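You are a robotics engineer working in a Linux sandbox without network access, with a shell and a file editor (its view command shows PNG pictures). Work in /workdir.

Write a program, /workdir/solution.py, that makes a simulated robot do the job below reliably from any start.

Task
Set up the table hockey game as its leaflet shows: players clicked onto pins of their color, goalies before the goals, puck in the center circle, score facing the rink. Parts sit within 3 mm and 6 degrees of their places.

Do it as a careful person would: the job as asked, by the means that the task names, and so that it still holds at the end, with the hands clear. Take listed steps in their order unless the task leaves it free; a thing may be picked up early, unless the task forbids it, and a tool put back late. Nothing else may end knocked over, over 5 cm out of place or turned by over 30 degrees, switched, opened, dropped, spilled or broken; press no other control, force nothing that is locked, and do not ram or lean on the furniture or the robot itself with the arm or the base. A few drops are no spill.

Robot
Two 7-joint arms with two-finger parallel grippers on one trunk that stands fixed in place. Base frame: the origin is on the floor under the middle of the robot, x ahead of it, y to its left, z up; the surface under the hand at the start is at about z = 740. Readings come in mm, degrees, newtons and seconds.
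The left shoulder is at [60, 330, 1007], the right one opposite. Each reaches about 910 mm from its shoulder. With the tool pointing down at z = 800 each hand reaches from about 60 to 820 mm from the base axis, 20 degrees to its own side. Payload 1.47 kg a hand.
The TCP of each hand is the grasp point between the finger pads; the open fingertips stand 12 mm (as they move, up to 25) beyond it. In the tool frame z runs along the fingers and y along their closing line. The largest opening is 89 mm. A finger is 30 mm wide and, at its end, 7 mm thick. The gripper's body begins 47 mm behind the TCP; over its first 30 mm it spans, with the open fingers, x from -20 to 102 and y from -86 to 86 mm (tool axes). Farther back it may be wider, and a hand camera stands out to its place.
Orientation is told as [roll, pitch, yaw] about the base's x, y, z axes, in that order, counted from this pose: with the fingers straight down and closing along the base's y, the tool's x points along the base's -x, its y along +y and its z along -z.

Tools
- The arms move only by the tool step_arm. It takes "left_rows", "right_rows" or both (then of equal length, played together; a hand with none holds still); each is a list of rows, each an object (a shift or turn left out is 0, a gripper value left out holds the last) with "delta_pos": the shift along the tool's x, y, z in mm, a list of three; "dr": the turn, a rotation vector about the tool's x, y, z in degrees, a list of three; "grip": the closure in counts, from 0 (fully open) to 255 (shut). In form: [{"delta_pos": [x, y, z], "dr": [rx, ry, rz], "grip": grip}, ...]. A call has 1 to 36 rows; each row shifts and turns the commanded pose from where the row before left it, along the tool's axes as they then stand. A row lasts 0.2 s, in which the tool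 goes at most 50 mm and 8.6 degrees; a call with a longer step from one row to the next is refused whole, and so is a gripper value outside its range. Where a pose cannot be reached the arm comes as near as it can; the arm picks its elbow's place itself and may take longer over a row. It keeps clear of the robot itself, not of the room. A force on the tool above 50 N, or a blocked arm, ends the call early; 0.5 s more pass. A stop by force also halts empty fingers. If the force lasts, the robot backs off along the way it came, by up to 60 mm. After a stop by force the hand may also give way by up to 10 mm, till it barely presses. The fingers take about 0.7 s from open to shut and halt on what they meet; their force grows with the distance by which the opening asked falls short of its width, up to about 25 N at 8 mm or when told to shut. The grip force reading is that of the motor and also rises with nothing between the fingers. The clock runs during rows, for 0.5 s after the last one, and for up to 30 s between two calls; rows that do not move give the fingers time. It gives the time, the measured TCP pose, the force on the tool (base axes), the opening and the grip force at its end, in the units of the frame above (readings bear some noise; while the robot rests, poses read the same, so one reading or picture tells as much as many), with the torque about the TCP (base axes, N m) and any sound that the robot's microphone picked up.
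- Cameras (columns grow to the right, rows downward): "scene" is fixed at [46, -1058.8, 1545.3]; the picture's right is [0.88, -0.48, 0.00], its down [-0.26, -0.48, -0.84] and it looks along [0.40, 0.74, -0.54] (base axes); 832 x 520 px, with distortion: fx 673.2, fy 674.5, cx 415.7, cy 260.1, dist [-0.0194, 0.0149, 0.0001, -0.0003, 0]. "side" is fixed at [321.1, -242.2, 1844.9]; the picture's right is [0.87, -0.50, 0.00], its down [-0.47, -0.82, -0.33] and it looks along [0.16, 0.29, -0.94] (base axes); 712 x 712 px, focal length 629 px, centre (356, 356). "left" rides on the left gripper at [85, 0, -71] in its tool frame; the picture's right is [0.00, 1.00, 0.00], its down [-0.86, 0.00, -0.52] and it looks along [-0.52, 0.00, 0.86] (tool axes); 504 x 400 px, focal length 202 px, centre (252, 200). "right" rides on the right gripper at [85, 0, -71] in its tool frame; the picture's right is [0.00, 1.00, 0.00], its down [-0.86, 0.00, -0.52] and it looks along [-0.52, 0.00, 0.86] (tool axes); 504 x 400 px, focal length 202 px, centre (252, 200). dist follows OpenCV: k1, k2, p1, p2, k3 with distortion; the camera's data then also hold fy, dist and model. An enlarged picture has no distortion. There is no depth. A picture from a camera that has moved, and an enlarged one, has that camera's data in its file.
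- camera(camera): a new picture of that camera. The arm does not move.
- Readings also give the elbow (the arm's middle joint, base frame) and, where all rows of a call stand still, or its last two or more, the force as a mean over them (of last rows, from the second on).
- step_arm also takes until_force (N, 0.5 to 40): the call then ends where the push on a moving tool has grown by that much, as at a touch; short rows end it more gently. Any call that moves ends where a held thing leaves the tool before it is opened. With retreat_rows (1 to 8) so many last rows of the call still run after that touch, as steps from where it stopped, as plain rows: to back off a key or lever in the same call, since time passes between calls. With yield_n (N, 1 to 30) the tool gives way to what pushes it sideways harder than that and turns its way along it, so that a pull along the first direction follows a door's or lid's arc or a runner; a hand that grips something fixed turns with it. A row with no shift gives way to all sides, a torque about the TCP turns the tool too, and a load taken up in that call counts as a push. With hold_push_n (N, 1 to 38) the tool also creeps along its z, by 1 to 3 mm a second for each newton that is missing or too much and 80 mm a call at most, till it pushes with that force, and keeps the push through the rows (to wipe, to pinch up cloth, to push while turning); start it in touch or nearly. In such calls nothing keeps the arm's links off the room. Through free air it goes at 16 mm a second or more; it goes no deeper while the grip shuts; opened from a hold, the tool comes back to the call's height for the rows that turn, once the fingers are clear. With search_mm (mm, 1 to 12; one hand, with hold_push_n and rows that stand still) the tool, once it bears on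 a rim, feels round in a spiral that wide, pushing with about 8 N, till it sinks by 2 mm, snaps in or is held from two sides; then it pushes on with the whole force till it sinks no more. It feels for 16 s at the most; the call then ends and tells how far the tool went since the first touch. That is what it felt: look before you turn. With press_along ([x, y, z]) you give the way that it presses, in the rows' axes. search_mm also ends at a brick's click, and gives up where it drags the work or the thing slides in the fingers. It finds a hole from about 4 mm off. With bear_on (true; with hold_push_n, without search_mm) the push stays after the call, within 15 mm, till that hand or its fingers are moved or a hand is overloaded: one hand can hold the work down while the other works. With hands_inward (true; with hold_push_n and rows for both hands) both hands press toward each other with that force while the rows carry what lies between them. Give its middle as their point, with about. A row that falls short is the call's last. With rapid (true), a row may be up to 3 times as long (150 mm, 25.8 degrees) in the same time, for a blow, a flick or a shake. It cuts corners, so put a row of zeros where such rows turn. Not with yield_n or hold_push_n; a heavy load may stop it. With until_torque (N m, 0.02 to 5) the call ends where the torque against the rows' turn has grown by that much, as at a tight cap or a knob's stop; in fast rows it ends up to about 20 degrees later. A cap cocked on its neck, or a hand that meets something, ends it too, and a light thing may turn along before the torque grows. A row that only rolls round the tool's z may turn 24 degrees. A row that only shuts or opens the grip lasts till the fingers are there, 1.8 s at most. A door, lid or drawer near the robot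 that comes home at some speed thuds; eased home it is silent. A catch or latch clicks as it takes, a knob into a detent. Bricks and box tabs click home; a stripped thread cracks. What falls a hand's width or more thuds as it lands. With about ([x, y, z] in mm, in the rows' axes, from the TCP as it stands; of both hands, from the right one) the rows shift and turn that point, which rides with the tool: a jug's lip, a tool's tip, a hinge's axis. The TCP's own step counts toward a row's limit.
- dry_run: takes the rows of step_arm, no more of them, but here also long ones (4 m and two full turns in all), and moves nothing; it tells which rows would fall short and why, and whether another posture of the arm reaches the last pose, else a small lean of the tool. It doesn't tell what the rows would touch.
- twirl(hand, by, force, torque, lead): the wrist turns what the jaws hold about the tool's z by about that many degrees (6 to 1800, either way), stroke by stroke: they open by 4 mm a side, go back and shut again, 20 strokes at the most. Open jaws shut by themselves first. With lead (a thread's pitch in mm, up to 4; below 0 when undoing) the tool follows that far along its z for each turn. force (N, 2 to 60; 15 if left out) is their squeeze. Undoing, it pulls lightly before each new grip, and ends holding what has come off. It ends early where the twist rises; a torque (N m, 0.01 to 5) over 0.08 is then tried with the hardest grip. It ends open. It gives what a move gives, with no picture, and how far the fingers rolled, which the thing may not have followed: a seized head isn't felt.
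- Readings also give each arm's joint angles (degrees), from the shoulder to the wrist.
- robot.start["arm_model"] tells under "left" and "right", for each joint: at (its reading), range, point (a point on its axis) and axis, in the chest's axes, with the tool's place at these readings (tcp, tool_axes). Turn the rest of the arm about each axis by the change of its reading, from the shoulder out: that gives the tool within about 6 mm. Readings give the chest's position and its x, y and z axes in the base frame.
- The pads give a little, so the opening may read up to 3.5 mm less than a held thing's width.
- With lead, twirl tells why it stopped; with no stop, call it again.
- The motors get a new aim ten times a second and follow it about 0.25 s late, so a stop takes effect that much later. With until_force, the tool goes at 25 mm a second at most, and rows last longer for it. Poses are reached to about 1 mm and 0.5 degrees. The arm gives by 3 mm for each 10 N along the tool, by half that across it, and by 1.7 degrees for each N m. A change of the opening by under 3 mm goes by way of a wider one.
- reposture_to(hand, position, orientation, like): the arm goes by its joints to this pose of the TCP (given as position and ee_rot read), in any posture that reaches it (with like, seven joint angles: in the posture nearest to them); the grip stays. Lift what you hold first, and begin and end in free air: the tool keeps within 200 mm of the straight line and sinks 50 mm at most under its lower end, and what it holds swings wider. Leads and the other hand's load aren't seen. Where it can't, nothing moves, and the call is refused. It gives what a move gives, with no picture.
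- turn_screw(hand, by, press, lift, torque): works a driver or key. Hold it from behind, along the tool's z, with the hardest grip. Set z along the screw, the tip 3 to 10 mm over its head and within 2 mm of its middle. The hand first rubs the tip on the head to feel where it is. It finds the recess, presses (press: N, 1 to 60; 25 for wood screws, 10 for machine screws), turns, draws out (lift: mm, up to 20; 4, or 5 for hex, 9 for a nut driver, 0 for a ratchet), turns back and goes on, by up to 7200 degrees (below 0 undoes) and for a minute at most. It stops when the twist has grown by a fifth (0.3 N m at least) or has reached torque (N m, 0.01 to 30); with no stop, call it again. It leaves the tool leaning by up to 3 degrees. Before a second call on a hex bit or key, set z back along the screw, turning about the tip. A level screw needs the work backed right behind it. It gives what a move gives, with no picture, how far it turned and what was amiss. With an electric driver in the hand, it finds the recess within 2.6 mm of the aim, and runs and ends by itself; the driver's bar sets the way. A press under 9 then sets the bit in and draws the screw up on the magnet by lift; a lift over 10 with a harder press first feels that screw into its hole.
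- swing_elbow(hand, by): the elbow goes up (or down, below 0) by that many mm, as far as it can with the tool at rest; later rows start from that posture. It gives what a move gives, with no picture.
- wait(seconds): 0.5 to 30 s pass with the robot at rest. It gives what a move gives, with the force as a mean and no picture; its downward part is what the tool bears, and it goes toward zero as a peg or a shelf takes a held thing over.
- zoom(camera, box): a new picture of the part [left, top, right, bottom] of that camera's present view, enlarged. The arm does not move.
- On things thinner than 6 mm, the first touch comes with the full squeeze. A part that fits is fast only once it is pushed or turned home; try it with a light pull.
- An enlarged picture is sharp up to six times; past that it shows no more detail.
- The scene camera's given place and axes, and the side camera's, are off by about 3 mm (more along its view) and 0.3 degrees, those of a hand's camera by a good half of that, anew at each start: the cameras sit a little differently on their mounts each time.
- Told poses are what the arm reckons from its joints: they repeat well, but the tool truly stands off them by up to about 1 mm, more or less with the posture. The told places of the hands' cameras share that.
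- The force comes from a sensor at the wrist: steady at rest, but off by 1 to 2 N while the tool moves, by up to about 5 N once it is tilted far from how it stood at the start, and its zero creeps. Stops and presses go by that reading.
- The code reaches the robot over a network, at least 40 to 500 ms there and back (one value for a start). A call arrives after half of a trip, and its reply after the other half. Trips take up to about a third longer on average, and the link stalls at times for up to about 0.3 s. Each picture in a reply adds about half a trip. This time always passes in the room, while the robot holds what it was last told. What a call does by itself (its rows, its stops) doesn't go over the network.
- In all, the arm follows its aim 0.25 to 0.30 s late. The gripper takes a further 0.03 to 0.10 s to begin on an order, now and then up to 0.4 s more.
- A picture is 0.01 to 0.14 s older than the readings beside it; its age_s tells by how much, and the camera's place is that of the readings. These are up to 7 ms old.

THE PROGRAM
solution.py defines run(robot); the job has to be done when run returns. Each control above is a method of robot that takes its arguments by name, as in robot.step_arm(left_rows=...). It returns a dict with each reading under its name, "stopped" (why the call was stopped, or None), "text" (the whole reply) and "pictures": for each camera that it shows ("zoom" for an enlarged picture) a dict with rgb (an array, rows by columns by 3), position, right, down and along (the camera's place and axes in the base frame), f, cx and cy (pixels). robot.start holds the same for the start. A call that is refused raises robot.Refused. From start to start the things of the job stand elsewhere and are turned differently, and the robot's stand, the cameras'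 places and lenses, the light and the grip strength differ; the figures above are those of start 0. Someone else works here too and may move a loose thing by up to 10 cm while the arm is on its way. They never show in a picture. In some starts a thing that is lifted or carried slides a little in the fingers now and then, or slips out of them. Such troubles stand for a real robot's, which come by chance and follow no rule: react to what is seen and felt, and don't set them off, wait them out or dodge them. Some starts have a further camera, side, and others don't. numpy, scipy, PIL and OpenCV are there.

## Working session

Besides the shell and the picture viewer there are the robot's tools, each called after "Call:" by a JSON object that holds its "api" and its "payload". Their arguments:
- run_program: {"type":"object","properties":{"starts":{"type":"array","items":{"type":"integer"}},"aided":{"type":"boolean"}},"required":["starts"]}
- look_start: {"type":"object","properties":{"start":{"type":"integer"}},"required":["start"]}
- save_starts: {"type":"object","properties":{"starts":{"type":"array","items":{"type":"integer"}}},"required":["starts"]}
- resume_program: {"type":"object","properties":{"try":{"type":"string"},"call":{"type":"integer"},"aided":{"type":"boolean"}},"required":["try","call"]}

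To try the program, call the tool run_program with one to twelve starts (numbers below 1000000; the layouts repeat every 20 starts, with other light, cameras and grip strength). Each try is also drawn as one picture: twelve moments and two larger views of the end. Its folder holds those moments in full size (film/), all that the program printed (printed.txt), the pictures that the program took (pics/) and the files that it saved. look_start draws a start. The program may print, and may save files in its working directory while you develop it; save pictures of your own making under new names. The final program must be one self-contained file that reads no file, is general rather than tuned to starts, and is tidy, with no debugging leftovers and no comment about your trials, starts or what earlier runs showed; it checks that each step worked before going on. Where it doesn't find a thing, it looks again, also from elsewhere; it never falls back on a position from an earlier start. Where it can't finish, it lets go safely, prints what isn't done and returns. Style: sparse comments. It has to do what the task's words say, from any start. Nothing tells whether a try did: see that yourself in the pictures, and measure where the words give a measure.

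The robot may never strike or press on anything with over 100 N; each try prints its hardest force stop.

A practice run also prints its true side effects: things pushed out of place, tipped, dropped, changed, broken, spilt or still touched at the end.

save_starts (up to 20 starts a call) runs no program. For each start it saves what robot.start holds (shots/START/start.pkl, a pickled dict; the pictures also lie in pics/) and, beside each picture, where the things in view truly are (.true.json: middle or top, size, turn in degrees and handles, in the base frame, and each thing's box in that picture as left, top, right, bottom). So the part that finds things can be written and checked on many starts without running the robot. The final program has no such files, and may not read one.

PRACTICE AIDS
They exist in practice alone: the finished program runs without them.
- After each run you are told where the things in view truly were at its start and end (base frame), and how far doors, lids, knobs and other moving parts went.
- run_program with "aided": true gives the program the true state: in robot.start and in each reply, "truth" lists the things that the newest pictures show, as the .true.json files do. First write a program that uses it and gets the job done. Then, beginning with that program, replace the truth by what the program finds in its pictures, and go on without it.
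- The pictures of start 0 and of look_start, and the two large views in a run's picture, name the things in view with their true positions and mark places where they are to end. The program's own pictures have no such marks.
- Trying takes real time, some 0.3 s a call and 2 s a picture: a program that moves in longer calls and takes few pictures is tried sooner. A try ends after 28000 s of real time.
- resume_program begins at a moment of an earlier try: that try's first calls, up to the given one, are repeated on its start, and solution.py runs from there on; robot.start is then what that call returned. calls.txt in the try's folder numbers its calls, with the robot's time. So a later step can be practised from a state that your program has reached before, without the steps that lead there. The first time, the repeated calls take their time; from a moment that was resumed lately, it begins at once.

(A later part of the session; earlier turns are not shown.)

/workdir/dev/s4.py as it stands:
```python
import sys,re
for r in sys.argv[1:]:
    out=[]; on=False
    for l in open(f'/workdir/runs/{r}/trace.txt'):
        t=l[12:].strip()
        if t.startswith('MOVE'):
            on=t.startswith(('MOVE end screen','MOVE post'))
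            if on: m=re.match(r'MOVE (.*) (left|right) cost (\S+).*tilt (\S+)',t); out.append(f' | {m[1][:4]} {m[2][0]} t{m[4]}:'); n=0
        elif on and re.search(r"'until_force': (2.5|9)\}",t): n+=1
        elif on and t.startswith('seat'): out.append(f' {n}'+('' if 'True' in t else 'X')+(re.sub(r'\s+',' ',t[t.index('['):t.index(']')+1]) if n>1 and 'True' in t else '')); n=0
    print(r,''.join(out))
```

Call:
{"api": "run_program", "payload": {"starts": [60,62,63,64,65,66,68,70,71,72], "aided": true}}

```text
start 60: the program ran to its end; ended at 907 s after 443 calls; force stops 0; side effects: none; picture: runs/026_start60/film.png
truly, at the start (base frame, mm): toy goal middle [736.0, 111.0, 759.0], turned 0.0 degrees; end screen middle [759.0, 397.0, 778.0], turned -91.0 degrees; scoreboard post middle [716.0, -378.0, 795.0], turned -105.0 degrees; toy goal middle [790.0, -249.0, 759.0], turned -77.0 degrees; end screen middle [709.0, 398.0, 778.0], turned -91.0 degrees; scoreboard post middle [730.0, -324.0, 795.0], turned -105.0 degrees; toy scoreboard middle [557.0, -328.0, 763.0], turned 1.0 degrees; toy puck middle [506.0, 320.0, 745.0], turned 175.0 degrees; purple toy goalie middle [444.0, 345.0, 772.0], turned 48.0 degrees; purple toy skater middle [388.0, 254.0, 772.0], turned -99.0 degrees; purple toy skater middle [462.0, 413.0, 772.0], turned 41.0 degrees; purple toy skater middle [521.0, 434.0, 772.0], turned -60.0 degrees; purple toy skater middle [382.0, 203.0, 772.0], turned -98.0 degrees; purple toy skater middle [657.0, 347.0, 772.0], turned -170.0 degrees; orange toy goalie middle [731.0, -60.0, 772.0], turned -65.0 degrees; orange toy skater middle [391.0, -98.0, 772.0], turned -116.0 degrees
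truly, at the end (base frame, mm): toy goal middle [569.0, 197.0, 775.0], turned -90.0 degrees; end screen middle [569.0, -171.0, 799.0], turned 180.0 degrees; scoreboard post middle [686.0, -10.0, 810.0], turned 0.0 degrees; toy goal middle [570.0, -137.0, 775.0], turned 90.0 degrees; end screen middle [570.0, 231.0, 799.0], turned 0.0 degrees; scoreboard post middle [686.0, 70.0, 810.0], turned -30.0 degrees; toy scoreboard middle [686.0, 30.0, 867.0], turned -90.0 degrees; toy puck middle [570.0, 30.0, 761.0], turned 85.0 degrees; purple toy goalie middle [566.0, 154.0, 788.0], turned -88.0 degrees; purple toy skater middle [508.0, 120.0, 788.0], turned -89.0 degrees; purple toy skater middle [492.0, -6.0, 788.0], turned -90.0 degrees; purple toy skater middle [566.0, 71.0, 788.0], turned -89.0 degrees; purple toy skater middle [624.0, 120.0, 788.0], turned -89.0 degrees; purple toy skater middle [640.0, -6.0, 788.0], turned -89.0 degrees; orange toy goalie middle [566.0, -98.0, 788.0], turned -89.0 degrees; orange toy skater middle [640.0, 62.0, 788.0], turned -89.0 degrees
The game is set up.

start 62: the program ran to its end; ended at 1015 s after 440 calls; force stops 0; side effects: none; picture: runs/026_start62/film.png
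truly, at the start (base frame, mm): toy goal middle [342.0, 322.0, 759.0], turned 178.0 degrees; end screen middle [551.0, 372.0, 778.0], turned -90.0 degrees; scoreboard post middle [495.0, -277.0, 795.0], turned -88.0 degrees; toy goal middle [233.0, -194.0, 759.0], turned 158.0 degrees; end screen middle [501.0, 372.0, 778.0], turned -90.0 degrees; scoreboard post middle [493.0, -222.0, 795.0], turned -88.0 degrees; toy scoreboard middle [567.0, -302.0, 763.0], turned 98.0 degrees; toy puck middle [439.0, 479.0, 745.0], turned 146.0 degrees; purple toy goalie middle [243.0, 45.0, 772.0], turned -147.0 degrees; purple toy skater middle [298.0, 424.0, 772.0], turned 122.0 degrees; purple toy skater middle [499.0, 485.0, 772.0], turned 15.0 degrees; purple toy skater middle [246.0, 298.0, 772.0], turned -93.0 degrees; purple toy skater middle [646.0, 321.0, 772.0], turned 53.0 degrees; purple toy skater middle [251.0, 239.0, 772.0], turned -66.0 degrees; orange toy goalie middle [317.0, -270.0, 772.0], turned 132.0 degrees; orange toy skater middle [655.0, -226.0, 772.0], turned -3.0 degrees
truly, at the end (base frame, mm): toy goal middle [420.0, 197.0, 775.0], turned -90.0 degrees; end screen middle [419.0, 231.0, 799.0], turned 0.0 degrees; scoreboard post middle [536.0, 70.0, 810.0], turned 91.0 degrees; toy goal middle [420.0, -137.0, 775.0], turned 90.0 degrees; end screen middle [419.0, -171.0, 799.0], turned 180.0 degrees; scoreboard post middle [536.0, -10.0, 810.0], turned 90.0 degrees; toy scoreboard middle [536.0, 30.0, 867.0], turned -90.0 degrees; toy puck middle [420.0, 28.0, 761.0], turned 146.0 degrees; purple toy goalie middle [416.0, 154.0, 788.0], turned -87.0 degrees; purple toy skater middle [342.0, -6.0, 788.0], turned -89.0 degrees; purple toy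 skater middle [474.0, 120.0, 788.0], turned -90.0 degrees; purple toy skater middle [416.0, 71.0, 788.0], turned -89.0 degrees; purple toy skater middle [490.0, -6.0, 788.0], turned -88.0 degrees; purple toy skater middle [358.0, 120.0, 788.0], turned -89.0 degrees; orange toy goalie middle [416.0, -98.0, 788.0], turned -89.0 degrees; orange toy skater middle [342.0, 62.0, 788.0], turned -89.0 degrees
The game is set up.

start 63: the program ran to its end; ended at 1036 s after 428 calls; force stops 0; side effects: none; picture: runs/026_start63/film.png
truly, at the start (base frame, mm): toy goal middle [517.0, 208.0, 759.0], turned -138.0 degrees; end screen middle [655.0, 195.0, 778.0], turned -96.0 degrees; scoreboard post middle [655.0, -483.0, 795.0], turned -90.0 degrees; toy goal middle [554.0, -519.0, 759.0], turned 172.0 degrees; end screen middle [605.0, 200.0, 778.0], turned -96.0 degrees; scoreboard post middle [655.0, -427.0, 795.0], turned -90.0 degrees; toy scoreboard middle [805.0, -378.0, 763.0], turned -14.0 degrees; toy puck middle [803.0, 190.0, 745.0], turned 138.0 degrees; purple toy goalie middle [627.0, 304.0, 772.0], turned -6.0 degrees; purple toy skater middle [814.0, 276.0, 772.0], turned -159.0 degrees; purple toy skater middle [348.0, 9.0, 772.0], turned -73.0 degrees; purple toy skater middle [351.0, 79.0, 772.0], turned 161.0 degrees; purple toy skater middle [444.0, 279.0, 772.0], turned 58.0 degrees; purple toy skater middle [337.0, 276.0, 772.0], turned 144.0 degrees; orange toy goalie middle [709.0, -358.0, 772.0], turned 145.0 degrees; orange toy skater middle [497.0, -375.0, 772.0], turned 124.0 degrees
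truly, at the end (base frame, mm): toy goal middle [520.0, 47.0, 775.0], turned -90.0 degrees; end screen middle [519.0, 82.0, 799.0], turned 180.0 degrees; scoreboard post middle [636.0, -80.0, 810.0], turned 96.0 degrees; toy goal middle [519.0, -288.0, 775.0], turned 90.0 degrees; end screen middle [520.0, -322.0, 799.0], turned 0.0 degrees; scoreboard post middle [636.0, -160.0, 810.0], turned 90.0 degrees; toy scoreboard middle [635.0, -120.0, 867.0], turned -90.0 degrees; toy puck middle [520.0, -121.0, 761.0], turned 48.0 degrees; purple toy goalie middle [516.0, 4.0, 788.0], turned -90.0 degrees; purple toy skater middle [574.0, -30.0, 788.0], turned -94.0 degrees; purple toy skater middle [590.0, -156.0, 788.0], turned -89.0 degrees; purple toy skater middle [458.0, -30.0, 788.0], turned -89.0 degrees; purple toy skater middle [516.0, -79.0, 788.0], turned -90.0 degrees; purple toy skater middle [442.0, -156.0, 788.0], turned -89.0 degrees; orange toy goalie middle [516.0, -248.0, 788.0], turned -91.0 degrees; orange toy skater middle [458.0, -214.0, 788.0], turned -89.0 degrees
The game is set up.

start 64: the program ran to its end; ended at 902 s after 436 calls; force stops 0; side effects: none; picture: runs/026_start64/film.png
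truly, at the start (base frame, mm): toy goal middle [683.0, 110.0, 759.0], turned 131.0 degrees; end screen middle [573.0, 145.0, 778.0], turned -90.0 degrees; scoreboard post middle [579.0, -514.0, 795.0], turned -98.0 degrees; toy goal middle [739.0, -443.0, 759.0], turned 107.0 degrees; end screen middle [523.0, 145.0, 778.0], turned -90.0 degrees; scoreboard post middle [587.0, -459.0, 795.0], turned -98.0 degrees; toy scoreboard middle [689.0, -550.0, 763.0], turned -160.0 degrees; toy puck middle [341.0, 90.0, 745.0], turned -23.0 degrees; purple toy goalie middle [427.0, 208.0, 772.0], turned 32.0 degrees; purple toy skater middle [628.0, 184.0, 772.0], turned 21.0 degrees; purple toy skater middle [792.0, 157.0, 772.0], turned -10.0 degrees; purple toy skater middle [400.0, 83.0, 772.0], turned 83.0 degrees; purple toy skater middle [291.0, 130.0, 772.0], turned 15.0 degrees; purple toy skater middle [372.0, 186.0, 772.0], turned -3.0 degrees; orange toy goalie middle [346.0, -502.0, 772.0], turned 169.0 degrees; orange toy skater middle [560.0, -610.0, 772.0], turned 109.0 degrees
truly, at the end (base frame, mm): toy goal middle [469.0, -3.0, 775.0], turned -90.0 degrees; end screen middle [469.0, 31.0, 799.0], turned 180.0 degrees; scoreboard post middle [585.0, -131.0, 810.0], turned 89.0 degrees; toy goal middle [469.0, -337.0, 775.0], turned 90.0 degrees; end screen middle [468.0, -372.0, 799.0], turned 0.0 degrees; scoreboard post middle [585.0, -210.0, 810.0], turned 90.0 degrees; toy scoreboard middle [586.0, -170.0, 867.0], turned -90.0 degrees; toy puck middle [469.0, -170.0, 761.0], turned -113.0 degrees; purple toy goalie middle [465.0, -46.0, 788.0], turned -90.0 degrees; purple toy skater middle [391.0, -206.0, 788.0], turned -90.0 degrees; purple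 toy skater middle [407.0, -80.0, 788.0], turned -90.0 degrees; purple toy skater middle [523.0, -81.0, 788.0], turned -89.0 degrees; purple toy skater middle [539.0, -207.0, 788.0], turned -89.0 degrees; purple toy skater middle [465.0, -129.0, 788.0], turned -89.0 degrees; orange toy goalie middle [465.0, -299.0, 788.0], turned -88.0 degrees; orange toy skater middle [391.0, -138.0, 788.0], turned -89.0 degrees
The game is set up.

start 65: the program ran to its end; ended at 874 s after 404 calls; force stops 0; side effects: none; picture: runs/026_start65/film.png
truly, at the start (base frame, mm): toy goal middle [310.0, 310.0, 759.0], turned 163.0 degrees; end screen middle [625.0, 366.0, 778.0], turned -74.0 degrees; scoreboard post middle [555.0, -333.0, 795.0], turned -90.0 degrees; toy goal middle [493.0, -345.0, 759.0], turned -14.0 degrees; end screen middle [577.0, 353.0, 778.0], turned -74.0 degrees; scoreboard post middle [555.0, -277.0, 795.0], turned -90.0 degrees; toy scoreboard middle [395.0, -413.0, 763.0], turned -4.0 degrees; toy puck middle [480.0, 279.0, 745.0], turned 146.0 degrees; purple toy goalie middle [584.0, 183.0, 772.0], turned -66.0 degrees; purple toy skater middle [379.0, 420.0, 772.0], turned -93.0 degrees; purple toy skater middle [241.0, 349.0, 772.0], turned 119.0 degrees; purple toy skater middle [240.0, 429.0, 772.0], turned 129.0 degrees; purple toy skater middle [240.0, 55.0, 772.0], turned -23.0 degrees; purple toy skater middle [225.0, 200.0, 772.0], turned -42.0 degrees; orange toy goalie middle [610.0, -408.0, 772.0], turned -131.0 degrees; orange toy skater middle [435.0, -236.0, 772.0], turned -158.0 degrees
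truly, at the end (base frame, mm): toy goal middle [420.0, 197.0, 775.0], turned -90.0 degrees; end screen middle [420.0, 232.0, 799.0], turned 0.0 degrees; scoreboard post middle [536.0, 70.0, 810.0], turned 90.0 degrees; toy goal middle [419.0, -137.0, 775.0], turned 90.0 degrees; end screen middle [419.0, -171.0, 799.0], turned -180.0 degrees; scoreboard post middle [536.0, -10.0, 810.0], turned 90.0 degrees; toy scoreboard middle [536.0, 30.0, 867.0], turned -90.0 degrees; toy puck middle [419.0, 28.0, 761.0], turned 146.0 degrees; purple toy goalie middle [416.0, 154.0, 788.0], turned -90.0 degrees; purple toy skater middle [358.0, 120.0, 788.0], turned -91.0 degrees; purple toy skater middle [342.0, -6.0, 788.0], turned -90.0 degrees; purple toy skater middle [490.0, -6.0, 788.0], turned -89.0 degrees; purple toy skater middle [474.0, 120.0, 788.0], turned -91.0 degrees; purple toy skater middle [416.0, 71.0, 788.0], turned -90.0 degrees; orange toy goalie middle [415.0, -98.0, 788.0], turned -89.0 degrees; orange toy skater middle [474.0, -64.0, 788.0], turned -89.0 degrees
The game is set up.

start 66: the program ran to its end; ended at 981 s after 454 calls; force stops 0; side effects: none; picture: runs/026_start66/film.png
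truly, at the start (base frame, mm): toy goal middle [528.0, 418.0, 759.0], turned 96.0 degrees; end screen middle [632.0, 298.0, 778.0], turned -90.0 degrees; scoreboard post middle [674.0, -402.0, 795.0], turned -79.0 degrees; toy goal middle [504.0, -379.0, 759.0], turned -112.0 degrees; end screen middle [582.0, 298.0, 778.0], turned -90.0 degrees; scoreboard post middle [663.0, -347.0, 795.0], turned -79.0 degrees; toy scoreboard middle [596.0, -355.0, 763.0], turned 90.0 degrees; toy puck middle [716.0, 287.0, 745.0], turned -168.0 degrees; purple toy goalie middle [430.0, 225.0, 772.0], turned 88.0 degrees; purple toy skater middle [759.0, 206.0, 772.0], turned 62.0 degrees; purple toy skater middle [438.0, 354.0, 772.0], turned -3.0 degrees; purple toy skater middle [489.0, 261.0, 772.0], turned 169.0 degrees; purple toy skater middle [386.0, 357.0, 772.0], turned -137.0 degrees; purple toy skater middle [348.0, 109.0, 772.0], turned -74.0 degrees; orange toy goalie middle [373.0, -289.0, 772.0], turned -31.0 degrees; orange toy skater middle [335.0, -392.0, 772.0], turned 74.0 degrees
truly, at the end (base frame, mm): toy goal middle [519.0, 147.0, 775.0], turned -90.0 degrees; end screen middle [519.0, 182.0, 799.0], turned 0.0 degrees; scoreboard post middle [636.0, 20.0, 810.0], turned 91.0 degrees; toy goal middle [520.0, -187.0, 775.0], turned 90.0 degrees; end screen middle [519.0, -222.0, 799.0], turned 0.0 degrees; scoreboard post middle [636.0, -60.0, 810.0], turned 90.0 degrees; toy scoreboard middle [636.0, -20.0, 867.0], turned -90.0 degrees; toy puck middle [519.0, -21.0, 761.0], turned -137.0 degrees; purple toy goalie middle [515.0, 104.0, 788.0], turned -89.0 degrees; purple toy skater middle [442.0, -57.0, 788.0], turned -89.0 degrees; purple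 toy skater middle [573.0, 70.0, 788.0], turned -89.0 degrees; purple toy skater middle [516.0, 21.0, 788.0], turned -89.0 degrees; purple toy skater middle [590.0, -56.0, 788.0], turned -89.0 degrees; purple toy skater middle [458.0, 69.0, 788.0], turned -89.0 degrees; orange toy goalie middle [516.0, -148.0, 788.0], turned -88.0 degrees; orange toy skater middle [442.0, 11.0, 788.0], turned -89.0 degrees
The game is set up.

start 68: the program ran to its end; ended at 901 s after 449 calls; force stops 0; side effects: none; picture: runs/026_start68/film.png
truly, at the start (base frame, mm): toy goal middle [598.0, 157.0, 759.0], turned -122.0 degrees; end screen middle [729.0, 183.0, 778.0], turned -97.0 degrees; scoreboard post middle [719.0, -490.0, 795.0], turned -89.0 degrees; toy goal middle [825.0, -470.0, 759.0], turned -19.0 degrees; end screen middle [679.0, 189.0, 778.0], turned -97.0 degrees; scoreboard post middle [718.0, -434.0, 795.0], turned -89.0 degrees; toy scoreboard middle [653.0, -514.0, 763.0], turned 102.0 degrees; toy puck middle [514.0, 234.0, 745.0], turned -97.0 degrees; purple toy goalie middle [582.0, 266.0, 772.0], turned -154.0 degrees; purple toy skater middle [371.0, 255.0, 772.0], turned 160.0 degrees; purple toy skater middle [399.0, 91.0, 772.0], turned 153.0 degrees; purple toy skater middle [471.0, 81.0, 772.0], turned -14.0 degrees; purple toy skater middle [436.0, 173.0, 772.0], turned 25.0 degrees; purple toy skater middle [429.0, 225.0, 772.0], turned 78.0 degrees; orange toy goalie middle [418.0, -589.0, 772.0], turned 136.0 degrees; orange toy skater middle [440.0, -438.0, 772.0], turned -145.0 degrees
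truly, at the end (base frame, mm): toy goal middle [570.0, -3.0, 775.0], turned -90.0 degrees; end screen middle [570.0, -372.0, 799.0], turned 0.0 degrees; scoreboard post middle [686.0, -130.0, 810.0], turned 90.0 degrees; toy goal middle [570.0, -337.0, 775.0], turned 90.0 degrees; end screen middle [570.0, 32.0, 799.0], turned 180.0 degrees; scoreboard post middle [686.0, -210.0, 810.0], turned 90.0 degrees; toy scoreboard middle [687.0, -170.0, 867.0], turned -90.0 degrees; toy puck middle [570.0, -170.0, 761.0], turned 173.0 degrees; purple toy goalie middle [566.0, -46.0, 788.0], turned -87.0 degrees; purple toy skater middle [508.0, -80.0, 788.0], turned -90.0 degrees; purple toy skater middle [624.0, -80.0, 788.0], turned -89.0 degrees; purple toy skater middle [640.0, -206.0, 788.0], turned -89.0 degrees; purple toy skater middle [492.0, -206.0, 788.0], turned -92.0 degrees; purple toy skater middle [566.0, -129.0, 788.0], turned -87.0 degrees; orange toy goalie middle [566.0, -298.0, 788.0], turned -86.0 degrees; orange toy skater middle [508.0, -264.0, 788.0], turned -89.0 degrees
Looking again: the goal could not be gripped.
The game is set up.

start 70: the program ran to its end; ended at 1043 s after 501 calls; force stops 0; side effects: none; picture: runs/026_start70/film.png
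truly, at the start (base frame, mm): toy goal middle [593.0, 303.0, 759.0], turned -91.0 degrees; end screen middle [774.0, 194.0, 778.0], turned -87.0 degrees; scoreboard post middle [802.0, -390.0, 795.0], turned -92.0 degrees; toy goal middle [636.0, -384.0, 759.0], turned 175.0 degrees; end screen middle [724.0, 191.0, 778.0], turned -87.0 degrees; scoreboard post middle [804.0, -334.0, 795.0], turned -92.0 degrees; toy scoreboard middle [685.0, -433.0, 763.0], turned -90.0 degrees; toy puck middle [426.0, 321.0, 745.0], turned -78.0 degrees; purple toy goalie middle [440.0, -84.0, 772.0], turned -147.0 degrees; purple toy skater middle [434.0, 43.0, 772.0], turned -177.0 degrees; purple toy skater middle [565.0, 221.0, 772.0], turned 1.0 degrees; purple toy skater middle [618.0, 245.0, 772.0], turned -106.0 degrees; purple toy skater middle [460.0, 249.0, 772.0], turned 4.0 degrees; purple toy skater middle [549.0, 160.0, 772.0], turned 84.0 degrees; orange toy goalie middle [527.0, -530.0, 772.0], turned -100.0 degrees; orange toy skater middle [500.0, -462.0, 772.0], turned -47.0 degrees
truly, at the end (base frame, mm): toy goal middle [620.0, 47.0, 775.0], turned -90.0 degrees; end screen middle [620.0, 82.0, 799.0], turned 0.0 degrees; scoreboard post middle [736.0, -80.0, 810.0], turned -89.0 degrees; toy goal middle [620.0, -287.0, 775.0], turned 90.0 degrees; end screen middle [620.0, -321.0, 799.0], turned 180.0 degrees; scoreboard post middle [736.0, -160.0, 810.0], turned -120.0 degrees; toy scoreboard middle [736.0, -120.0, 867.0], turned -90.0 degrees; toy puck middle [620.0, -121.0, 761.0], turned -48.0 degrees; purple toy goalie middle [616.0, 4.0, 788.0], turned -88.0 degrees; purple toy skater middle [674.0, -30.0, 788.0], turned -89.0 degrees; purple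 toy skater middle [558.0, -30.0, 788.0], turned -90.0 degrees; purple toy skater middle [616.0, -79.0, 788.0], turned -89.0 degrees; purple toy skater middle [542.0, -156.0, 788.0], turned -89.0 degrees; purple toy skater middle [690.0, -156.0, 788.0], turned -89.0 degrees; orange toy goalie middle [616.0, -248.0, 788.0], turned -88.0 degrees; orange toy skater middle [616.0, -165.0, 788.0], turned -86.0 degrees
The game is set up.

start 71: the program ran to its end; ended at 1029 s after 455 calls; force stops 0; side effects: none; picture: runs/026_start71/film.png
truly, at the start (base frame, mm): toy goal middle [548.0, 320.0, 759.0], turned -169.0 degrees; end screen middle [715.0, 275.0, 778.0], turned -118.0 degrees; scoreboard post middle [706.0, -463.0, 795.0], turned -81.0 degrees; toy goal middle [579.0, -369.0, 759.0], turned -82.0 degrees; end screen middle [671.0, 298.0, 778.0], turned -118.0 degrees; scoreboard post middle [697.0, -408.0, 795.0], turned -81.0 degrees; toy scoreboard middle [640.0, -405.0, 763.0], turned -90.0 degrees; toy puck middle [466.0, 330.0, 745.0], turned -77.0 degrees; purple toy goalie middle [399.0, 91.0, 772.0], turned 92.0 degrees; purple toy skater middle [483.0, 262.0, 772.0], turned 155.0 degrees; purple toy skater middle [369.0, 231.0, 772.0], turned -171.0 degrees; purple toy skater middle [459.0, 177.0, 772.0], turned -169.0 degrees; purple toy skater middle [406.0, -33.0, 772.0], turned -175.0 degrees; purple toy skater middle [388.0, 350.0, 772.0], turned -69.0 degrees; orange toy goalie middle [511.0, -405.0, 772.0], turned -174.0 degrees; orange toy skater middle [400.0, -131.0, 772.0], turned -71.0 degrees
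truly, at the end (base frame, mm): toy goal middle [570.0, 97.0, 775.0], turned -90.0 degrees; end screen middle [569.0, -272.0, 799.0], turned 0.0 degrees; scoreboard post middle [686.0, -110.0, 810.0], turned 92.0 degrees; toy goal middle [569.0, -237.0, 775.0], turned 90.0 degrees; end screen middle [570.0, 131.0, 799.0], turned 0.0 degrees; scoreboard post middle [686.0, -30.0, 810.0], turned 90.0 degrees; toy scoreboard middle [685.0, -71.0, 867.0], turned -90.0 degrees; toy puck middle [570.0, -72.0, 761.0], turned -47.0 degrees; purple toy goalie middle [566.0, 54.0, 788.0], turned -89.0 degrees; purple toy skater middle [492.0, -106.0, 788.0], turned -90.0 degrees; purple toy skater middle [624.0, 19.0, 788.0], turned -89.0 degrees; purple toy skater middle [508.0, 20.0, 788.0], turned -90.0 degrees; purple toy skater middle [639.0, -106.0, 788.0], turned -94.0 degrees; purple toy skater middle [566.0, -29.0, 788.0], turned -89.0 degrees; orange toy goalie middle [566.0, -199.0, 788.0], turned -88.0 degrees; orange toy skater middle [566.0, -115.0, 788.0], turned -89.0 degrees
Looking again: the goal could not be gripped.
The game is set up.

start 72: the program ran to its end; ended at 1124 s after 447 calls; force stops 0; side effects: none; picture: runs/026_start72/film.png
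truly, at the start (base frame, mm): toy goal middle [391.0, 329.0, 759.0], turned 148.0 degrees; end screen middle [664.0, 331.0, 778.0], turned -107.0 degrees; scoreboard post middle [664.0, -406.0, 795.0], turned -82.0 degrees; toy goal middle [548.0, -392.0, 759.0], turned 179.0 degrees; end screen middle [616.0, 346.0, 778.0], turned -107.0 degrees; scoreboard post middle [656.0, -351.0, 795.0], turned -82.0 degrees; toy scoreboard middle [761.0, -337.0, 763.0], turned -64.0 degrees; toy puck middle [453.0, 356.0, 745.0], turned -172.0 degrees; purple toy goalie middle [333.0, -17.0, 772.0], turned -120.0 degrees; purple toy skater middle [360.0, 62.0, 772.0], turned -15.0 degrees; purple toy skater middle [496.0, 247.0, 772.0], turned 99.0 degrees; purple toy skater middle [509.0, 410.0, 772.0], turned 137.0 degrees; purple toy skater middle [338.0, 113.0, 772.0], turned 19.0 degrees; purple toy skater middle [337.0, 231.0, 772.0], turned 153.0 degrees; orange toy goalie middle [483.0, -458.0, 772.0], turned -73.0 degrees; orange toy skater middle [349.0, -89.0, 772.0], turned 121.0 degrees
truly, at the end (base frame, mm): toy goal middle [520.0, 147.0, 775.0], turned -90.0 degrees; end screen middle [519.0, 181.0, 799.0], turned 0.0 degrees; scoreboard post middle [636.0, 20.0, 810.0], turned 90.0 degrees; toy goal middle [520.0, -187.0, 775.0], turned 90.0 degrees; end screen middle [520.0, -222.0, 799.0], turned 0.0 degrees; scoreboard post middle [636.0, -60.0, 810.0], turned 90.0 degrees; toy scoreboard middle [636.0, -20.0, 867.0], turned -90.0 degrees; toy puck middle [519.0, -21.0, 761.0], turned -142.0 degrees; purple toy goalie middle [516.0, 103.0, 788.0], turned -88.0 degrees; purple toy skater middle [458.0, 69.0, 788.0], turned -88.0 degrees; purple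 toy skater middle [574.0, 69.0, 788.0], turned -89.0 degrees; purple toy skater middle [590.0, -56.0, 788.0], turned -89.0 degrees; purple toy skater middle [442.0, -57.0, 788.0], turned -89.0 degrees; purple toy skater middle [516.0, 20.0, 788.0], turned -89.0 degrees; orange toy goalie middle [516.0, -149.0, 788.0], turned -88.0 degrees; orange toy skater middle [574.0, -115.0, 788.0], turned -89.0 degrees
The game is set up.
```

```bash
cd /workdir; python3 dev/sum.py 026_start63 026_start68 026_start70 026_start71 | cut -c1-260; python3 dev/s4.py $(cd runs; ls -d 026_*)
```

```text
== 026_start63
 !repose FOUND 27 lacking [] 36s
83 goal l c0.0 t0 see[-0.2 -0.2 -0.1] 0.66 w64.8 d20 H[1.2 -0.2 0.4 0.2 -1.5 -0.1] 0.72 R(-0.2,0.6) ok V(0.4,-0.8,0.2) 0.64 R(-0.1,0.4)
96 goal r c0.2 t0 !repose see[-0. 0.2 -0.1] 0.66 w65.2 d10 H[1.9 0.8 0. -0.3 0.1 -0.2] 0.68 R(0.8,-1.1) ok V(0.4,0.3,-0.2) 0.52 R(0.3,-0.2)
112 pskate r c0.0 t0 see[0. -0.4 -0.8] 0.68 w24.0 d20 H[0.2 0.2 -0.4 0.1 1.1 1.4] 0.73 R(0.2,0.4) ok V(-0.5,0.7,1.1) 0.63 R(0.,0.3)
125 pskate r c0.0 t0 see[0.2 -0.7 -1.1] 0.84 w24.0 d29 H[3.3 -1.1 0.2 -0.1 0. 0.9] 0.78 R(-0.7,-0.6) ok V(-0.3,0.2,-0.2) 0.84 R(-0.3,-0.1)
139 pskate l c0.2 t0 !repose see[-0.4 0.2 0.1] 0.85 w24.0 d4 H[3.7 0.1 0.4 -0. -0.6 0.9] 0.73 R(0.,0.2) NOSEAT [-0.6 0.2 10.7] 24.0 w24.0 d34 H[1.3 0.2 -0.1 0. 0.9 0.5] 0.76 R(-0.1,0.2) ok V(0.3,0.1,-0.7) 0.86 R(0.1,-0.2)
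161 pskate l c0.0 t0 see[0.1 -0.2 -1.4] 0.85 w24.0 d60 H[2.2 0. 0.3 0.1 -0.1 0.9] 0.77 R(0.3,0.4) SEARCH[-0.5, 0.6, -7.8] ok V(0.5,0.4,-0.7) 0.82 R(0.3,0.2)
180 pgoali l c1.2 t0 see[0.1 0.4 0.1] 0.71 w24.4 d45 H[2.5 0.2 0.3 -0.2 -0.4 0.6] 0.76 R(-0.1,-0.2) SEARCH[-1.5, 0.6, -7.8] ok V(-0.1,0.5,-0.2) 0.79 R(-0.4,-0.)
195 pskate l c5.1 t30 see[-0.6 1.2 1.9] 0.78 w26.4 d40 H[1.4 1. -0.1 0.3 -1.4 -20.8] 0.75 R(0.2,0.4) ok V(-0.5,0.3,-3.8) 0.79 R(-0.1,-0.1)
208 oskate r c0.2 t0 see[0.2 -0.2 0.4] 0.77 w24.0 d31 H[-2.5 -0.5 -0.3 0.4 0.5 1.3] 0.60 R(0.8,-0.) ok V(-0.6,-0.2,0.3) 0.55 R(0.3,-0.4)
223 oskate r c0.0 t0 see[0.5 0.2 2.3] 0.73 w24.0 d16 H[-1.4 0.4 -0.3 -0.2 1.1 2.2] 0.58 R(-0.4,-0.1) ok V(-0.8,0.3,1.5) 0.56 R(-0.3,0.)
236 oskate r c0.0 t0 see[0.3 0.3 0.1] 0.81 w24.0 d13 H[-0.2 -0.8 -0.1 -0.1 0.6 1.7] 0.75 R(-0.8,-0.2) ok V(0.1,0.2,0.) 0.72 R(-0.6,-0.1)
250 oskate r c0.0 t0 !repose see[-0.2 -0.3 0.7] 0.82 w23.6 d1 H[2.3 -0.3 0.1 0.1 0.3 1.1] 0.72 R(-1.3,-0.3) ok V(0.7,0.,-0.2) 0.78 R(-1.,-0.1)
266 oskate r c3.1 t0 see[0.2 0.3 0. ] 0.86 w26.8 d17 OPENING 26.8 24.0 [575.2, -212.9, 840.5] H[-1.3 -1.2 -0.2 0.2 1.6 17.2] 0.75 R(1.,0.4) PRESS ok V(1.1,0.2,0.2) 0.75 R(0.6,0.1)
282 ogoali r c4.3 t0 see[-0.5 0.5 -0.1] 0.79 w24.0 d19 H[2.5 0.4 0.2 -0. -1.1 -0.8] 0.46 R(0.6,0.1) ok V(-0.2,0.2,-1.3) 0.57 R(0.3,0.1)
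296 puck l c5.8 t10* !repose see[-0.6 0.7 0. ] 1.00 w21.6 d39 H[-0.7 0.4 0.9 -0.1 1.4 0. ] 0.95 R(0.1,-0.2) ok V(0.5,-0.9,0.) 1.00 R(0.2,-0.)
311 end sc l c0.0 t0 !repose see[-0.1 1.2 -0.3] 0.93 w5.6 d21 H[0.8 -0.4 0. -0. -0. 0. ] 0.78 R(-2.,0.1) ok V(0.2,0.3,-0.1) 0.94 R(-0.9,0.1)
335 end sc r c3.9 t20 !repose see[0.6 0.7 -0.4] 0.92 w5.6 d60 H[-0.9 -0.1 0. -0. -0. 0.1] 0.73 R(2.6,0.) ok V(0.9,-0.3,0.1) 0.87 R(0.7,-0.3)
354 post r c0.0 t0 !repose see[0.5 -0.7 0. ] 0.76 w10.0 d18 H[-2.2 -1.3 -0.5 -0. 0.3 0. ] 0.89 R(-0.7,0.) ok V(-0.3,0.8,0.) 0.90 R(-0.5,-0.)
372 post r c0.0 t0 !repose see[0.3 -0.6 0. ] 0.61 w9.6 d21 H[-1.6 -0.7 -0.5 0.1 0.4 0. ] 0.90 R(0.6,0.3) ok V(0.7,1.2,-0.) 0.90 R(0.1,-0.1)
390 scoreb r c4.5 t11 !repose see[0.2 0.3 -0.1] 0.50 w22.0 d25 H[0.2 0.5 -0.2 -0. -0.3 0. ] 0.75 R(0.2,0.7) ok V(0.,0.3,0.1) 0.80 R(-0.1,-0.1) FOUND 27 lacking [] 0s FOUND 27 lacking [] 0s !repose END cpu 56s
== 026_start68
 FOUND 27 lacking [] 35s
81 goal l c0.0 t0 see[-0.1 0.4 -0. ] 0.68 w0.0 d25 SETBACK the goal could not be gripped (array([598.3, 156.5,  FOUND 27 lacking [] 0s
98 goal l c1.1 t10 see[-0.1 0.7 -0. ] 0.79 w65.1 d33 H[-0.4 0.4 0.1 -0.1 -0.3 -0.4] 0.88 R(-0.2,0.7) ok V(0.,-0.3,-0.2) 0.63 R(-0.3,-0.8)
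112 goal r c4.0 t30 see[-0.8 -0.1 0.5] 0.55 w65.1 d3 H[2.1 0.3 0.2 -0.1 -0.2 0.2] 0.66 R(1.4,0.4) ok V(1.3,-0.5,-0.1) 0.52 R(0.9,-0.1)
126 pskate r c0.0 t0 see[2.5 0.5 1.8] 0.72 w23.9 d27 H[0.8 0.4 -0.3 -0.9 0.7 0.6] 0.71 R(0.4,-0.4) ok V(-0.4,0.1,0.6) 0.66 R(0.2,-0.3)
139 pskate r c0.0 t0 see[1.8 0.7 0. ] 0.74 w23.9 d34 H[1.1 0.5 -0.2 -0.7 1.3 -2.7] 0.73 R(0.3,0.) ok V(-0.4,0.4,-2.2) 0.65 R(0.1,0.1)
152 pskate r c0.0 t0 see[1.5 1.5 -1.3] 0.75 w23.9 d40 H[0.5 0.3 -0.2 -0.2 0.5 1.2] 0.68 R(0.1,0.1) ok V(-1.1,0.3,2.2) 0.66 R(-0.5,0.)
165 pskate r c0.0 t0 see[1.6 0.6 -0.9] 0.83 w23.9 d22 H[-0.9 -0.5 -0.2 -0.2 0.9 1.4] 0.80 R(-0.9,-0.3) ok V(0.2,0.4,-0.4) 0.86 R(0.2,0.1)
178 pskate r c0.0 t0 see[1.6 0.8 -1.3] 0.82 w23.7 d70 H[-0.2 -0.2 -0.1 -0.4 0.7 0.4] 0.76 R(-0.1,0.1) ok V(0.,0.3,-0.4) 0.86 R(-0.1,0.)
195 pgoali l c0.4 t0 !repose see[-0.2 0.3 -0.3] 0.62 w23.9 d16 H[-1.4 0.6 -0.3 0.3 1.5 3.4] 0.59 R(-1.2,-0.1) ok V(-0.9,0.3,2.3) 0.63 R(-0.5,-0.)
211 oskate l c0.0 t0 see[-1.5 1.1 -0.4] 0.83 w24.4 d35 H[-0.1 0.6 -0.2 0.3 1. 2.7] 0.75 R(-2.2,0.3) ok V(0.4,0.3,-0.2) 0.77 R(-1.3,-0.1)
224 oskate r c0.2 t0 see[0.2 0.3 -2.2] 0.76 w23.7 d2 H[-0.9 0.2 -0.4 -0.5 1.1 2.5] 0.69 R(2.5,-0.1) ok V(1.1,-0.3,2.4) 0.65 R(1.4,-0.4)
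239 oskate r c0.0 t0 see[-0. 0.7 -0.6] 0.74 w23.7 d1 H[0. 0.7 -0.1 0.4 0.5 1.5] 0.69 R(1.3,-0.1) ok V(-0.3,0.1,0.9) 0.63 R(0.8,-0.1)
252 oskate r c0.0 t0 see[-0. 0.3 -2.1] 0.77 w23.9 d1 H[-0.2 0.2 -0.3 -0.4 0.9 2.1] 0.63 R(0.1,0.3) ok V(-0.9,0.3,1.7) 0.65 R(-0.4,0.)
266 oskate r c0.0 t0 see[-0.2 0.8 -1.7] 0.77 w23.9 d1 H[0.8 0.5 -0.2 0.1 -0. 0.9] 0.68 R(0.6,-0.) ok V(-1.,0.2,1.4) 0.60 R(0.8,-0.1)
279 ogoali r c0.8 t0 see[-0.1 0.5 0.9] 0.69 w23.9 d8 H[0.6 0.4 -0. 0.4 0.7 3.8] 0.58 R(-0.9,0.4) ok V(-0.6,-0.2,3.1) 0.64 R(0.1,-0.1)
293 puck r c3.0 t10* see[1.8 0.5 0. ] 0.95 w21.6 d13 H[-1. -0.4 0.6 0.2 1. -0. ] 0.87 R(-0.6,-0.3) ok V(0.6,-0.,-0.) 1.00 R(0.5,0.)
306 end sc l c0.2 t0 !repose see[-0.2 1.3 -0.1] 0.90 w5.5 d36 H[0. 0.1 0. 0.1 0. 0. ] 0.80 R(-3.5,0.5) ok V(-0.5,0.4,0.) 0.88 R(-1.6,0.7)
330 end sc r c0.2 t0 !repose see[0.7 0.1 0. ] 0.87 w5.5 d25 H[1.3 0.3 -0. -0. -0. 0.1] 0.72 R(3.2,-1.) ok V(0.9,-0.2,0.3) 0.91 R(1.4,-0.4)
350 end sc l c0.2 t0 !repose see[-0.2 0.3 0. ] 0.91 w5.5 d24 H[-0.7 0.1 0. 0.1 0. 0.1] 0.79 R(-3.7,0.5) ok V(-0.5,0.6,-0.) 0.92 R(-2.,0.7)
374 post r c0.2 t0 !repose see[-0.3 -0.7 0. ] 0.89 w9.7 d20 H[-2.6 1. -0.5 0.1 0.1 0. ] 0.89 R(3.1,-0.7) ok V(2.,1.3,-0.) 0.90 R(2.,-0.2)
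393 post r c0.0 t0 !repose see[-0.6 -0.3 0. ] 0.67 w9.7 d23 H[-2.4 0.9 -0.5 0.2 0.5 -0. ] 0.89 R(0.8,0.7) ok V(0.8,0.9,-0.) 0.93 R(0.6,-0.2)
411 scoreb r c0.0 t0 !repose see[0.1 -0.7 0.3] 0.42 w22.1 d19 H[-2.3 0.6 0.5 -0.2 0. -0. ] 0.78 R(0.1,-0.2) ok V(0.6,0.3,0.) 0.76 R(0.1,-0.2) FOUND 27 lacking [] 0s FOUND 27 lacking [] 0s !repose END cpu 56s
== 026_start70
 FOUND 27 lacking [] 44s
81 goal l c0.0 t0 see[-0.1 -0.3 -0. ] 0.65 w65.4 d15 H[0.3 -0.2 -0. 0.1 0. -0.1] 0.68 R(-0.2,0.8) ok V(0.3,0.1,-0.3) 0.56 R(-0.2,0.5)
94 goal r c3.6 t0 !repose see[-0.7 0.8 0.7] 0.67 w65.0 d7 H[-0.7 -0.2 -0.3 0.1 1.6 0.1] 0.67 R(-0.7,0.6) ok V(0.2,0.2,0.2) 0.58 R(-0.3,0.)
110 pskate r c0.0 t0 see[-0.5 0.6 0.8] 0.87 w23.9 d20 H[-1.4 0.6 -0.2 0.3 1.3 1.4] 0.82 R(1.2,-0.1) ok V(0.8,0.2,-0.3) 0.86 R(0.8,-0.2)
123 pskate r c0.1 t0 see[0.1 1.5 0.5] 0.72 w23.9 d41 H[-1.3 -0.8 -0.4 -0.3 1. 2.3] 0.68 R(-0.6,0.) ok V(-0.8,0.1,1.4) 0.64 R(0.1,-0.2)
140 pskate l c0.2 t0 !repose see[-0.1 0.5 0.4] 0.84 w23.9 d15 H[-0. 0.4 -0.2 -0.3 1.3 -0.1] 0.79 R(0.9,-0.5) ok V(0.5,0.1,-1.) 0.85 R(0.2,-0.2)
157 pskate l c0.0 t0 see[0.2 0.6 0.4] 0.85 w23.9 d7 H[-0.3 0.3 -0.3 0.1 1. 1. ] 0.80 R(-0.4,0.2) ok V(0.,0.2,-0.5) 0.84 R(-0.1,-0.1)
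170 pskate l c0.6 t0 see[-0.6 -0. -1.2] 0.69 w23.6 d27 H[-0.5 0.4 -0.2 0.5 0.1 0.8] 0.63 R(0.1,-0.2) ok V(-0.7,0.5,0.9) 0.64 R(0.1,0.1)
186 pgoali l c1.4 t0 see[-0.2 0.2 -0.3] 0.58 w23.9 d35 H[-1. -0.4 -0.2 0.6 1. 2.7] 0.56 R(-0.1,-0.1) ok V(-0.2,0.5,2.3) 0.57 R(-0.2,0.)
200 oskate l c0.0 t0 see[-0.5 0.1 -0.8] 0.74 w23.9 d26 H[-0.5 0.2 -0. -0.5 0.7 0.6] 0.70 R(0.1,0.) ok V(0.3,0.3,-0.4) 0.78 R(-1.1,0.1)
213 oskate r c0.2 t0 !repose see[0.5 1.4 1.5] 0.72 w23.9 d20 H[-0.1 -0.3 -0.2 0.2 0.8 2.1] 0.53 R(0.4,1.7) ok V(-0.2,0.7,2.7) 0.56 R(1.5,0.5)
229 oskate r c0.0 t0 see[0. 0.9 -1. ] 0.76 w23.9 d31 H[-0.5 0.1 -0.2 0.1 1.2 2.9] 0.55 R(0.2,1.) ok V(-1.1,0.5,3.6) 0.53 R(0.8,0.4)
244 oskate r c0.0 t0 !repose see[0.1 1.2 -1.7] 0.73 w23.9 d5 H[-0.3 -0.5 -0.2 0.4 1.1 5.6] 0.54 R(-1.,-0.6) ok V(-1.3,-0.4,5.4) 0.54 R(-0.6,-0.6)
260 oskate r c0.0 t0 see[-0. 0.4 0.1] 0.56 w23.6 d14 ! heard: pop H[-1.5 -0.4 -0.3 0.3 1.1 3.9] 0.50 R(-0.3,-0.1) ok V(-0.8,0.3,3.8) 0.56 R(-0.2,-0.1)
274 oskate r c0.0 t0 see[-0.1 1.3 -0.5] 0.81 w23.6 d5 H[-0.5 -0.2 -0.2 0.2 0.9 2.9] 0.57 R(0.9,-0.6) ok V(-0.2,-0.3,2.5) 0.56 R(1.8,-0.7)
287 ogoali r c0.7 t0 see[-0.3 1.6 -0.7] 0.60 w23.9 d4 H[-2.3 -0.3 -0.2 0.6 1. 2.6] 0.44 R(-1.6,0.7) ok V(-1.7,0.4,2.4) 0.57 R(-2.3,0.4)
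301 puck l c3.2 t10* !repose see[-0. -0.1 0. ] 0.89 w22.0 d0 H[-0.4 -0. 0.3 -0. -1.2 0. ] 0.78 R(1.2,-1.1) ok V(1.1,-1.7,0.) 1.00 R(0.2,-0.9)
316 end sc l c0.0 t0 see[-0.4 0.4 -0.2] 0.88 w5.7 d4 H[-0.9 0.1 0. 0. 0. -0.1] 0.73 R(0.2,0.6) ok V(1.1,-0.1,0.) 0.94 R(1.,0.3)
338 end sc r c1.2 t10 see[0.4 1.5 0.4] 0.89 w5.7 d46 H[0.4 -0.5 0. -0.1 0. 0. ] 0.68 R(0.2,1.6) NOSEAT [3. -1.2 18. ] 5.7 w5.7 d43 H[1. -0.6 0. 0. 0. -0.1] 0.68 R(0.,0.9) ok V(-0.5,-0.2,0.1) 0.86 R(0.7,-0.3)
409 end sc l c4.9 t20 !repose see[-0.7 0.7 -0.1] 0.99 w5.7 d18 H[1. 0.1 0. 0. 0. -0.1] 0.72 R(1.5,-0.6) ok V(-0.5,-1.1,0.3) 0.82 R(0.,-0.7)
430 post r c2.2 t20 !repose see[0.3 0.7 0. ] 0.81 w9.9 d25 H[-0.6 -0.8 0.1 -0.3 -0.3 -0. ] 0.86 R(-0.5,-0.) ok V(-0.6,0.2,0.) 0.86 R(-0.2,-0.1)
449 post r c2.0 t20 see[0.6 -0.2 -0. ] 0.74 w9.9 d26 H[-1.3 -0.8 -0. -0.2 0.1 -0. ] 0.93 R(-0.6,0.1) ok V(-0.5,0.2,-0.) 0.92 R(0.5,-0.3)
466 scoreb r c3.7 t30 see[0.6 0.3 0.1] 0.63 w22.0 d56 H[-0.7 0.5 0.1 0. 0.7 0. ] 0.83 R(0.8,0.2) ok V(-0.8,-0.3,-0.) 0.92 R(-0.2,-0.2) FOUND 27 lacking [] 0s FOUND 27 lacking [] 0s !repose END cpu 65s
== 026_start71
 !repose FOUND 26 lacking ['scoreboard'] 40s
82 goal l c0.0 t0 see[0.1 0.7 0.2] 0.65 w65.2 d14 H[1. -0.6 0.1 0.1 -0.1 0.2] 0.68 R(0.1,0.9) ok V(0.5,-0.8,0.4) 0.63 R(0.1,0.2)
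96 goal r c1.8 t0 !repose see[-0.1 -0.1 0.3] 0.68 SETBACK the goal could not be gripped (array([ 578.5, -369.1 FOUND 27 lacking [] 1s
113 goal r c15.6 t31 see[0. -0.3 0. ] 0.66 w65.2 d2 OPENING 65.2 63.6 [569.3, -240.4, 822.7] H[2. 0.2 0.3 -0.1 2.2 0. ] 0.25 R(-0.6,-0.2) PRESS ok V(-0.2,-0.1,-0.1) 0.66 R(-0.4,-0.)
127 pskate r c0.0 t0 see[1. 0.8 4.1] 0.64 w23.6 d3 H[1.1 0.4 0. -0.4 -0.3 0.2] 0.74 R(1.1,-0.5) ok V(-0.9,-0.2,-0.1) 0.66 R(-0.3,-0.7)
140 pskate r c0.0 t0 see[1.2 1. -1.1] 0.69 w23.6 d5 H[-1.1 -0.1 -0.4 -0.1 1.1 0.5] 0.73 R(-0.2,-0.3) ok V(-0.6,0.3,0.8) 0.63 R(-0.2,-0.1)
153 pskate l c0.2 t0 !repose see[0.8 1.2 -1.2] 0.84 w23.9 d26 H[-0.4 -0.1 -0.2 0.1 0.6 0.1] 0.80 R(-0.7,0.6) ok V(-0.2,0.5,-0.9) 0.83 R(-0.5,0.4)
170 pskate l c0.0 t0 !repose see[0.9 1.3 -0.3] 0.71 w23.9 d8 H[-1.2 -0.7 -0.4 0.2 0.8 0.3] 0.66 R(0.4,-0.1) ok V(-0.4,0.,0.4) 0.66 R(0.2,-0.3)
186 pgoali l c1.0 t0 see[0.9 1.1 -0.5] 0.66 w23.9 d24 H[1.9 0.4 0.2 -0.1 -0.3 0.5] 0.75 R(0.2,-0.1) ok V(0.3,0.4,0.1) 0.78 R(-0.2,0.)
201 pskate r c1.8 t0 !repose see[1.6 0.5 0.1] 0.67 w23.9 d74 H[3.5 0.2 0.5 -0. -1.5 -3.6] 0.68 R(0.7,-0.1) ok V(-0.7,-0.2,-3.8) 0.63 R(-0.,-0.5)
218 oskate r c0.0 t0 !repose see[0.5 0.2 0.3] 0.63 w23.9 d20 H[0.1 0.6 -0.2 -0.3 0.4 2.2] 0.56 R(-0.6,0.1) ok V(-1.1,0.3,1.) 0.56 R(-0.8,0.1)
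233 oskate r c0.0 t0 see[-0.2 0.6 0.2] 0.82 w23.9 d10 H[2.3 -0.7 0.4 0. -0.7 1. ] 0.67 R(-1.7,-0.1) ok V(1.,0.1,-0.) 0.75 R(-0.6,-0.1)
247 oskate r c0.0 t0 see[-0.2 -0.4 -0.7] 0.72 w23.9 d9 H[-0.2 -1.1 -0.1 0. 0.6 0.1] 0.70 R(0.8,-0.3) ok V(1.,0.1,-0.2) 0.70 R(0.3,-0.2)
260 oskate r c0.0 t0 see[-0. 0.6 -1.8] 0.79 w23.9 d7 H[1.1 0.5 -0.1 0.4 0.2 1.9] 0.58 R(0.9,0.8) ok V(-0.7,0.4,1.8) 0.54 R(0.3,0.2)
276 oskate r c0.0 t0 see[0.3 0.5 -1.5] 0.80 w23.9 d4 H[-0. 0.2 -0.3 0. 0.5 1.1] 0.59 R(-0.5,0.1) ok V(-0.7,-0.3,1.3) 0.56 R(1.1,-0.4)
289 ogoali r c0.7 t0 see[0.4 0.2 0.4] 0.69 w23.9 d3 H[-0.7 0.8 -0.1 0.8 0.6 2.1] 0.47 R(-0.7,0.4) ok V(-0.7,0.3,1.8) 0.54 R(-0.1,0.2)
302 puck l c0.2 t0* see[0.5 1. 0. ] 0.94 w22.0 d1 H[-2.3 -0. 1.1 0. 3.7 0. ] 1.00 R(0.2,-0.6) ok V(-0.1,-1.4,0.) 1.00 R(-0.,-0.4)
317 end sc l c0.0 t0 see[0.1 -0.2 0.3] 0.93 w5.5 d4 H[0.5 -0.2 0. 0.1 0. -0.2] 0.79 R(0.5,0.2) ok V(-0.6,0.,0.1) 0.83 R(0.7,0.8)
342 end sc r c0.8 t0 !repose see[-0.6 0.3 0.1] 0.84 w5.5 d35 H[2. 0.1 0. -0.1 0. 0.1] 0.74 R(-1.8,0.) ok V(-2.,-0.4,0.1) 0.84 R(-1.,-0.3)
360 end sc l c0.2 t0 see[0.6 0.1 -0.1] 0.86 w5.5 d16 H[-0.3 -0.3 0. -0. -0. 0.1] 0.80 R(0.4,0.2) ok V(-1.2,-0.4,0.1) 0.82 R(0.,-0.1)
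380 post r c0.2 t0 !repose see[0.2 -0.4 0. ] 0.89 w10.1 d29 H[-1.3 -0.7 0. -0.3 -0.4 -0. ] 0.85 R(-1.7,-0.7) ok V(-0.6,0.2,0.) 0.88 R(-0.9,-0.4)
399 post r c1.0 t10 !repose see[0.1 -0.7 0. ] 0.76 w9.7 d24 H[-2.3 -0.6 -0.3 -0.1 0.2 -0. ] 0.89 R(-0.1,-0.2) ok V(0.3,0.6,-0.) 0.86 R(0.3,-0.1)
418 scoreb r c1.8 t0 !repose see[-0.1 0.1 -0.3] 0.77 w22.0 d24 H[-2.4 -0.2 0.9 -0.1 6.9 -0. ] 0.81 R(0.1,0.5) ok V(0.3,-0.2,0.1) 0.95 R(-0.3,-0.4) FOUND 27 lacking [] 0s FOUND 27 lacking [] 0s !repose END cpu 65s
026_start60  | end  l t0: 2[-1.1 -0.2 -0.2] | end  l t10: 10[-2. -0.3 -0.2] | post r t10: 0 | post r t20: 0
026_start62  | end  l t0: 10[-1.8 -0.1 0.2] | end  l t0: 1 | post r t0: 1 | post r t0: 1
026_start63  | end  l t0: 3[ 2. 0.2 -0.3] | end  r t20: 1 | post r t0: 1 | post r t0: 1
026_start64  | end  r t0: 1 | end  l t0: 3[ 1. -0.1 0.5] | post r t0: 1 | post r t0: 1
026_start65  | end  l t0: 1 | end  l t0: 1 | post r t0: 1 | post r t0: 1
026_start66  | end  l t0: 6[-1.4 0.8 0.5] | end  l t10: 10[-2.1 -0.5 -0.1] | post r t0: 0 | post r t0: 1
026_start68  | end  l t0: 3[ 1.8 0.2 -0.6] | end  r t0: 1 | end  l t0: 3[ 1.4 0.3 -0.4] | post r t0: 1 | post r t0: 1
026_start70  | end  l t0: 3[ 1.7 -0.4 -0.3] | end  r t10: 15X 1 | end  l t20: 2[-0.9 -0.3 0.5] | post r t20: 0 | post r t20: 0
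026_start71  | end  l t0: 4[-0.2 0.8 0.3] | end  r t0: 1 | end  l t0: 2[-1.1 -0.1 0.4] | post r t0: 0 | post r t10: 0
026_start72  | end  l t0: 10[-1.6 -0.1 -0.2] | end  l t20: 2[-0.8 -0. -0.2] | post r t0: 1 | post r t0: 1
```

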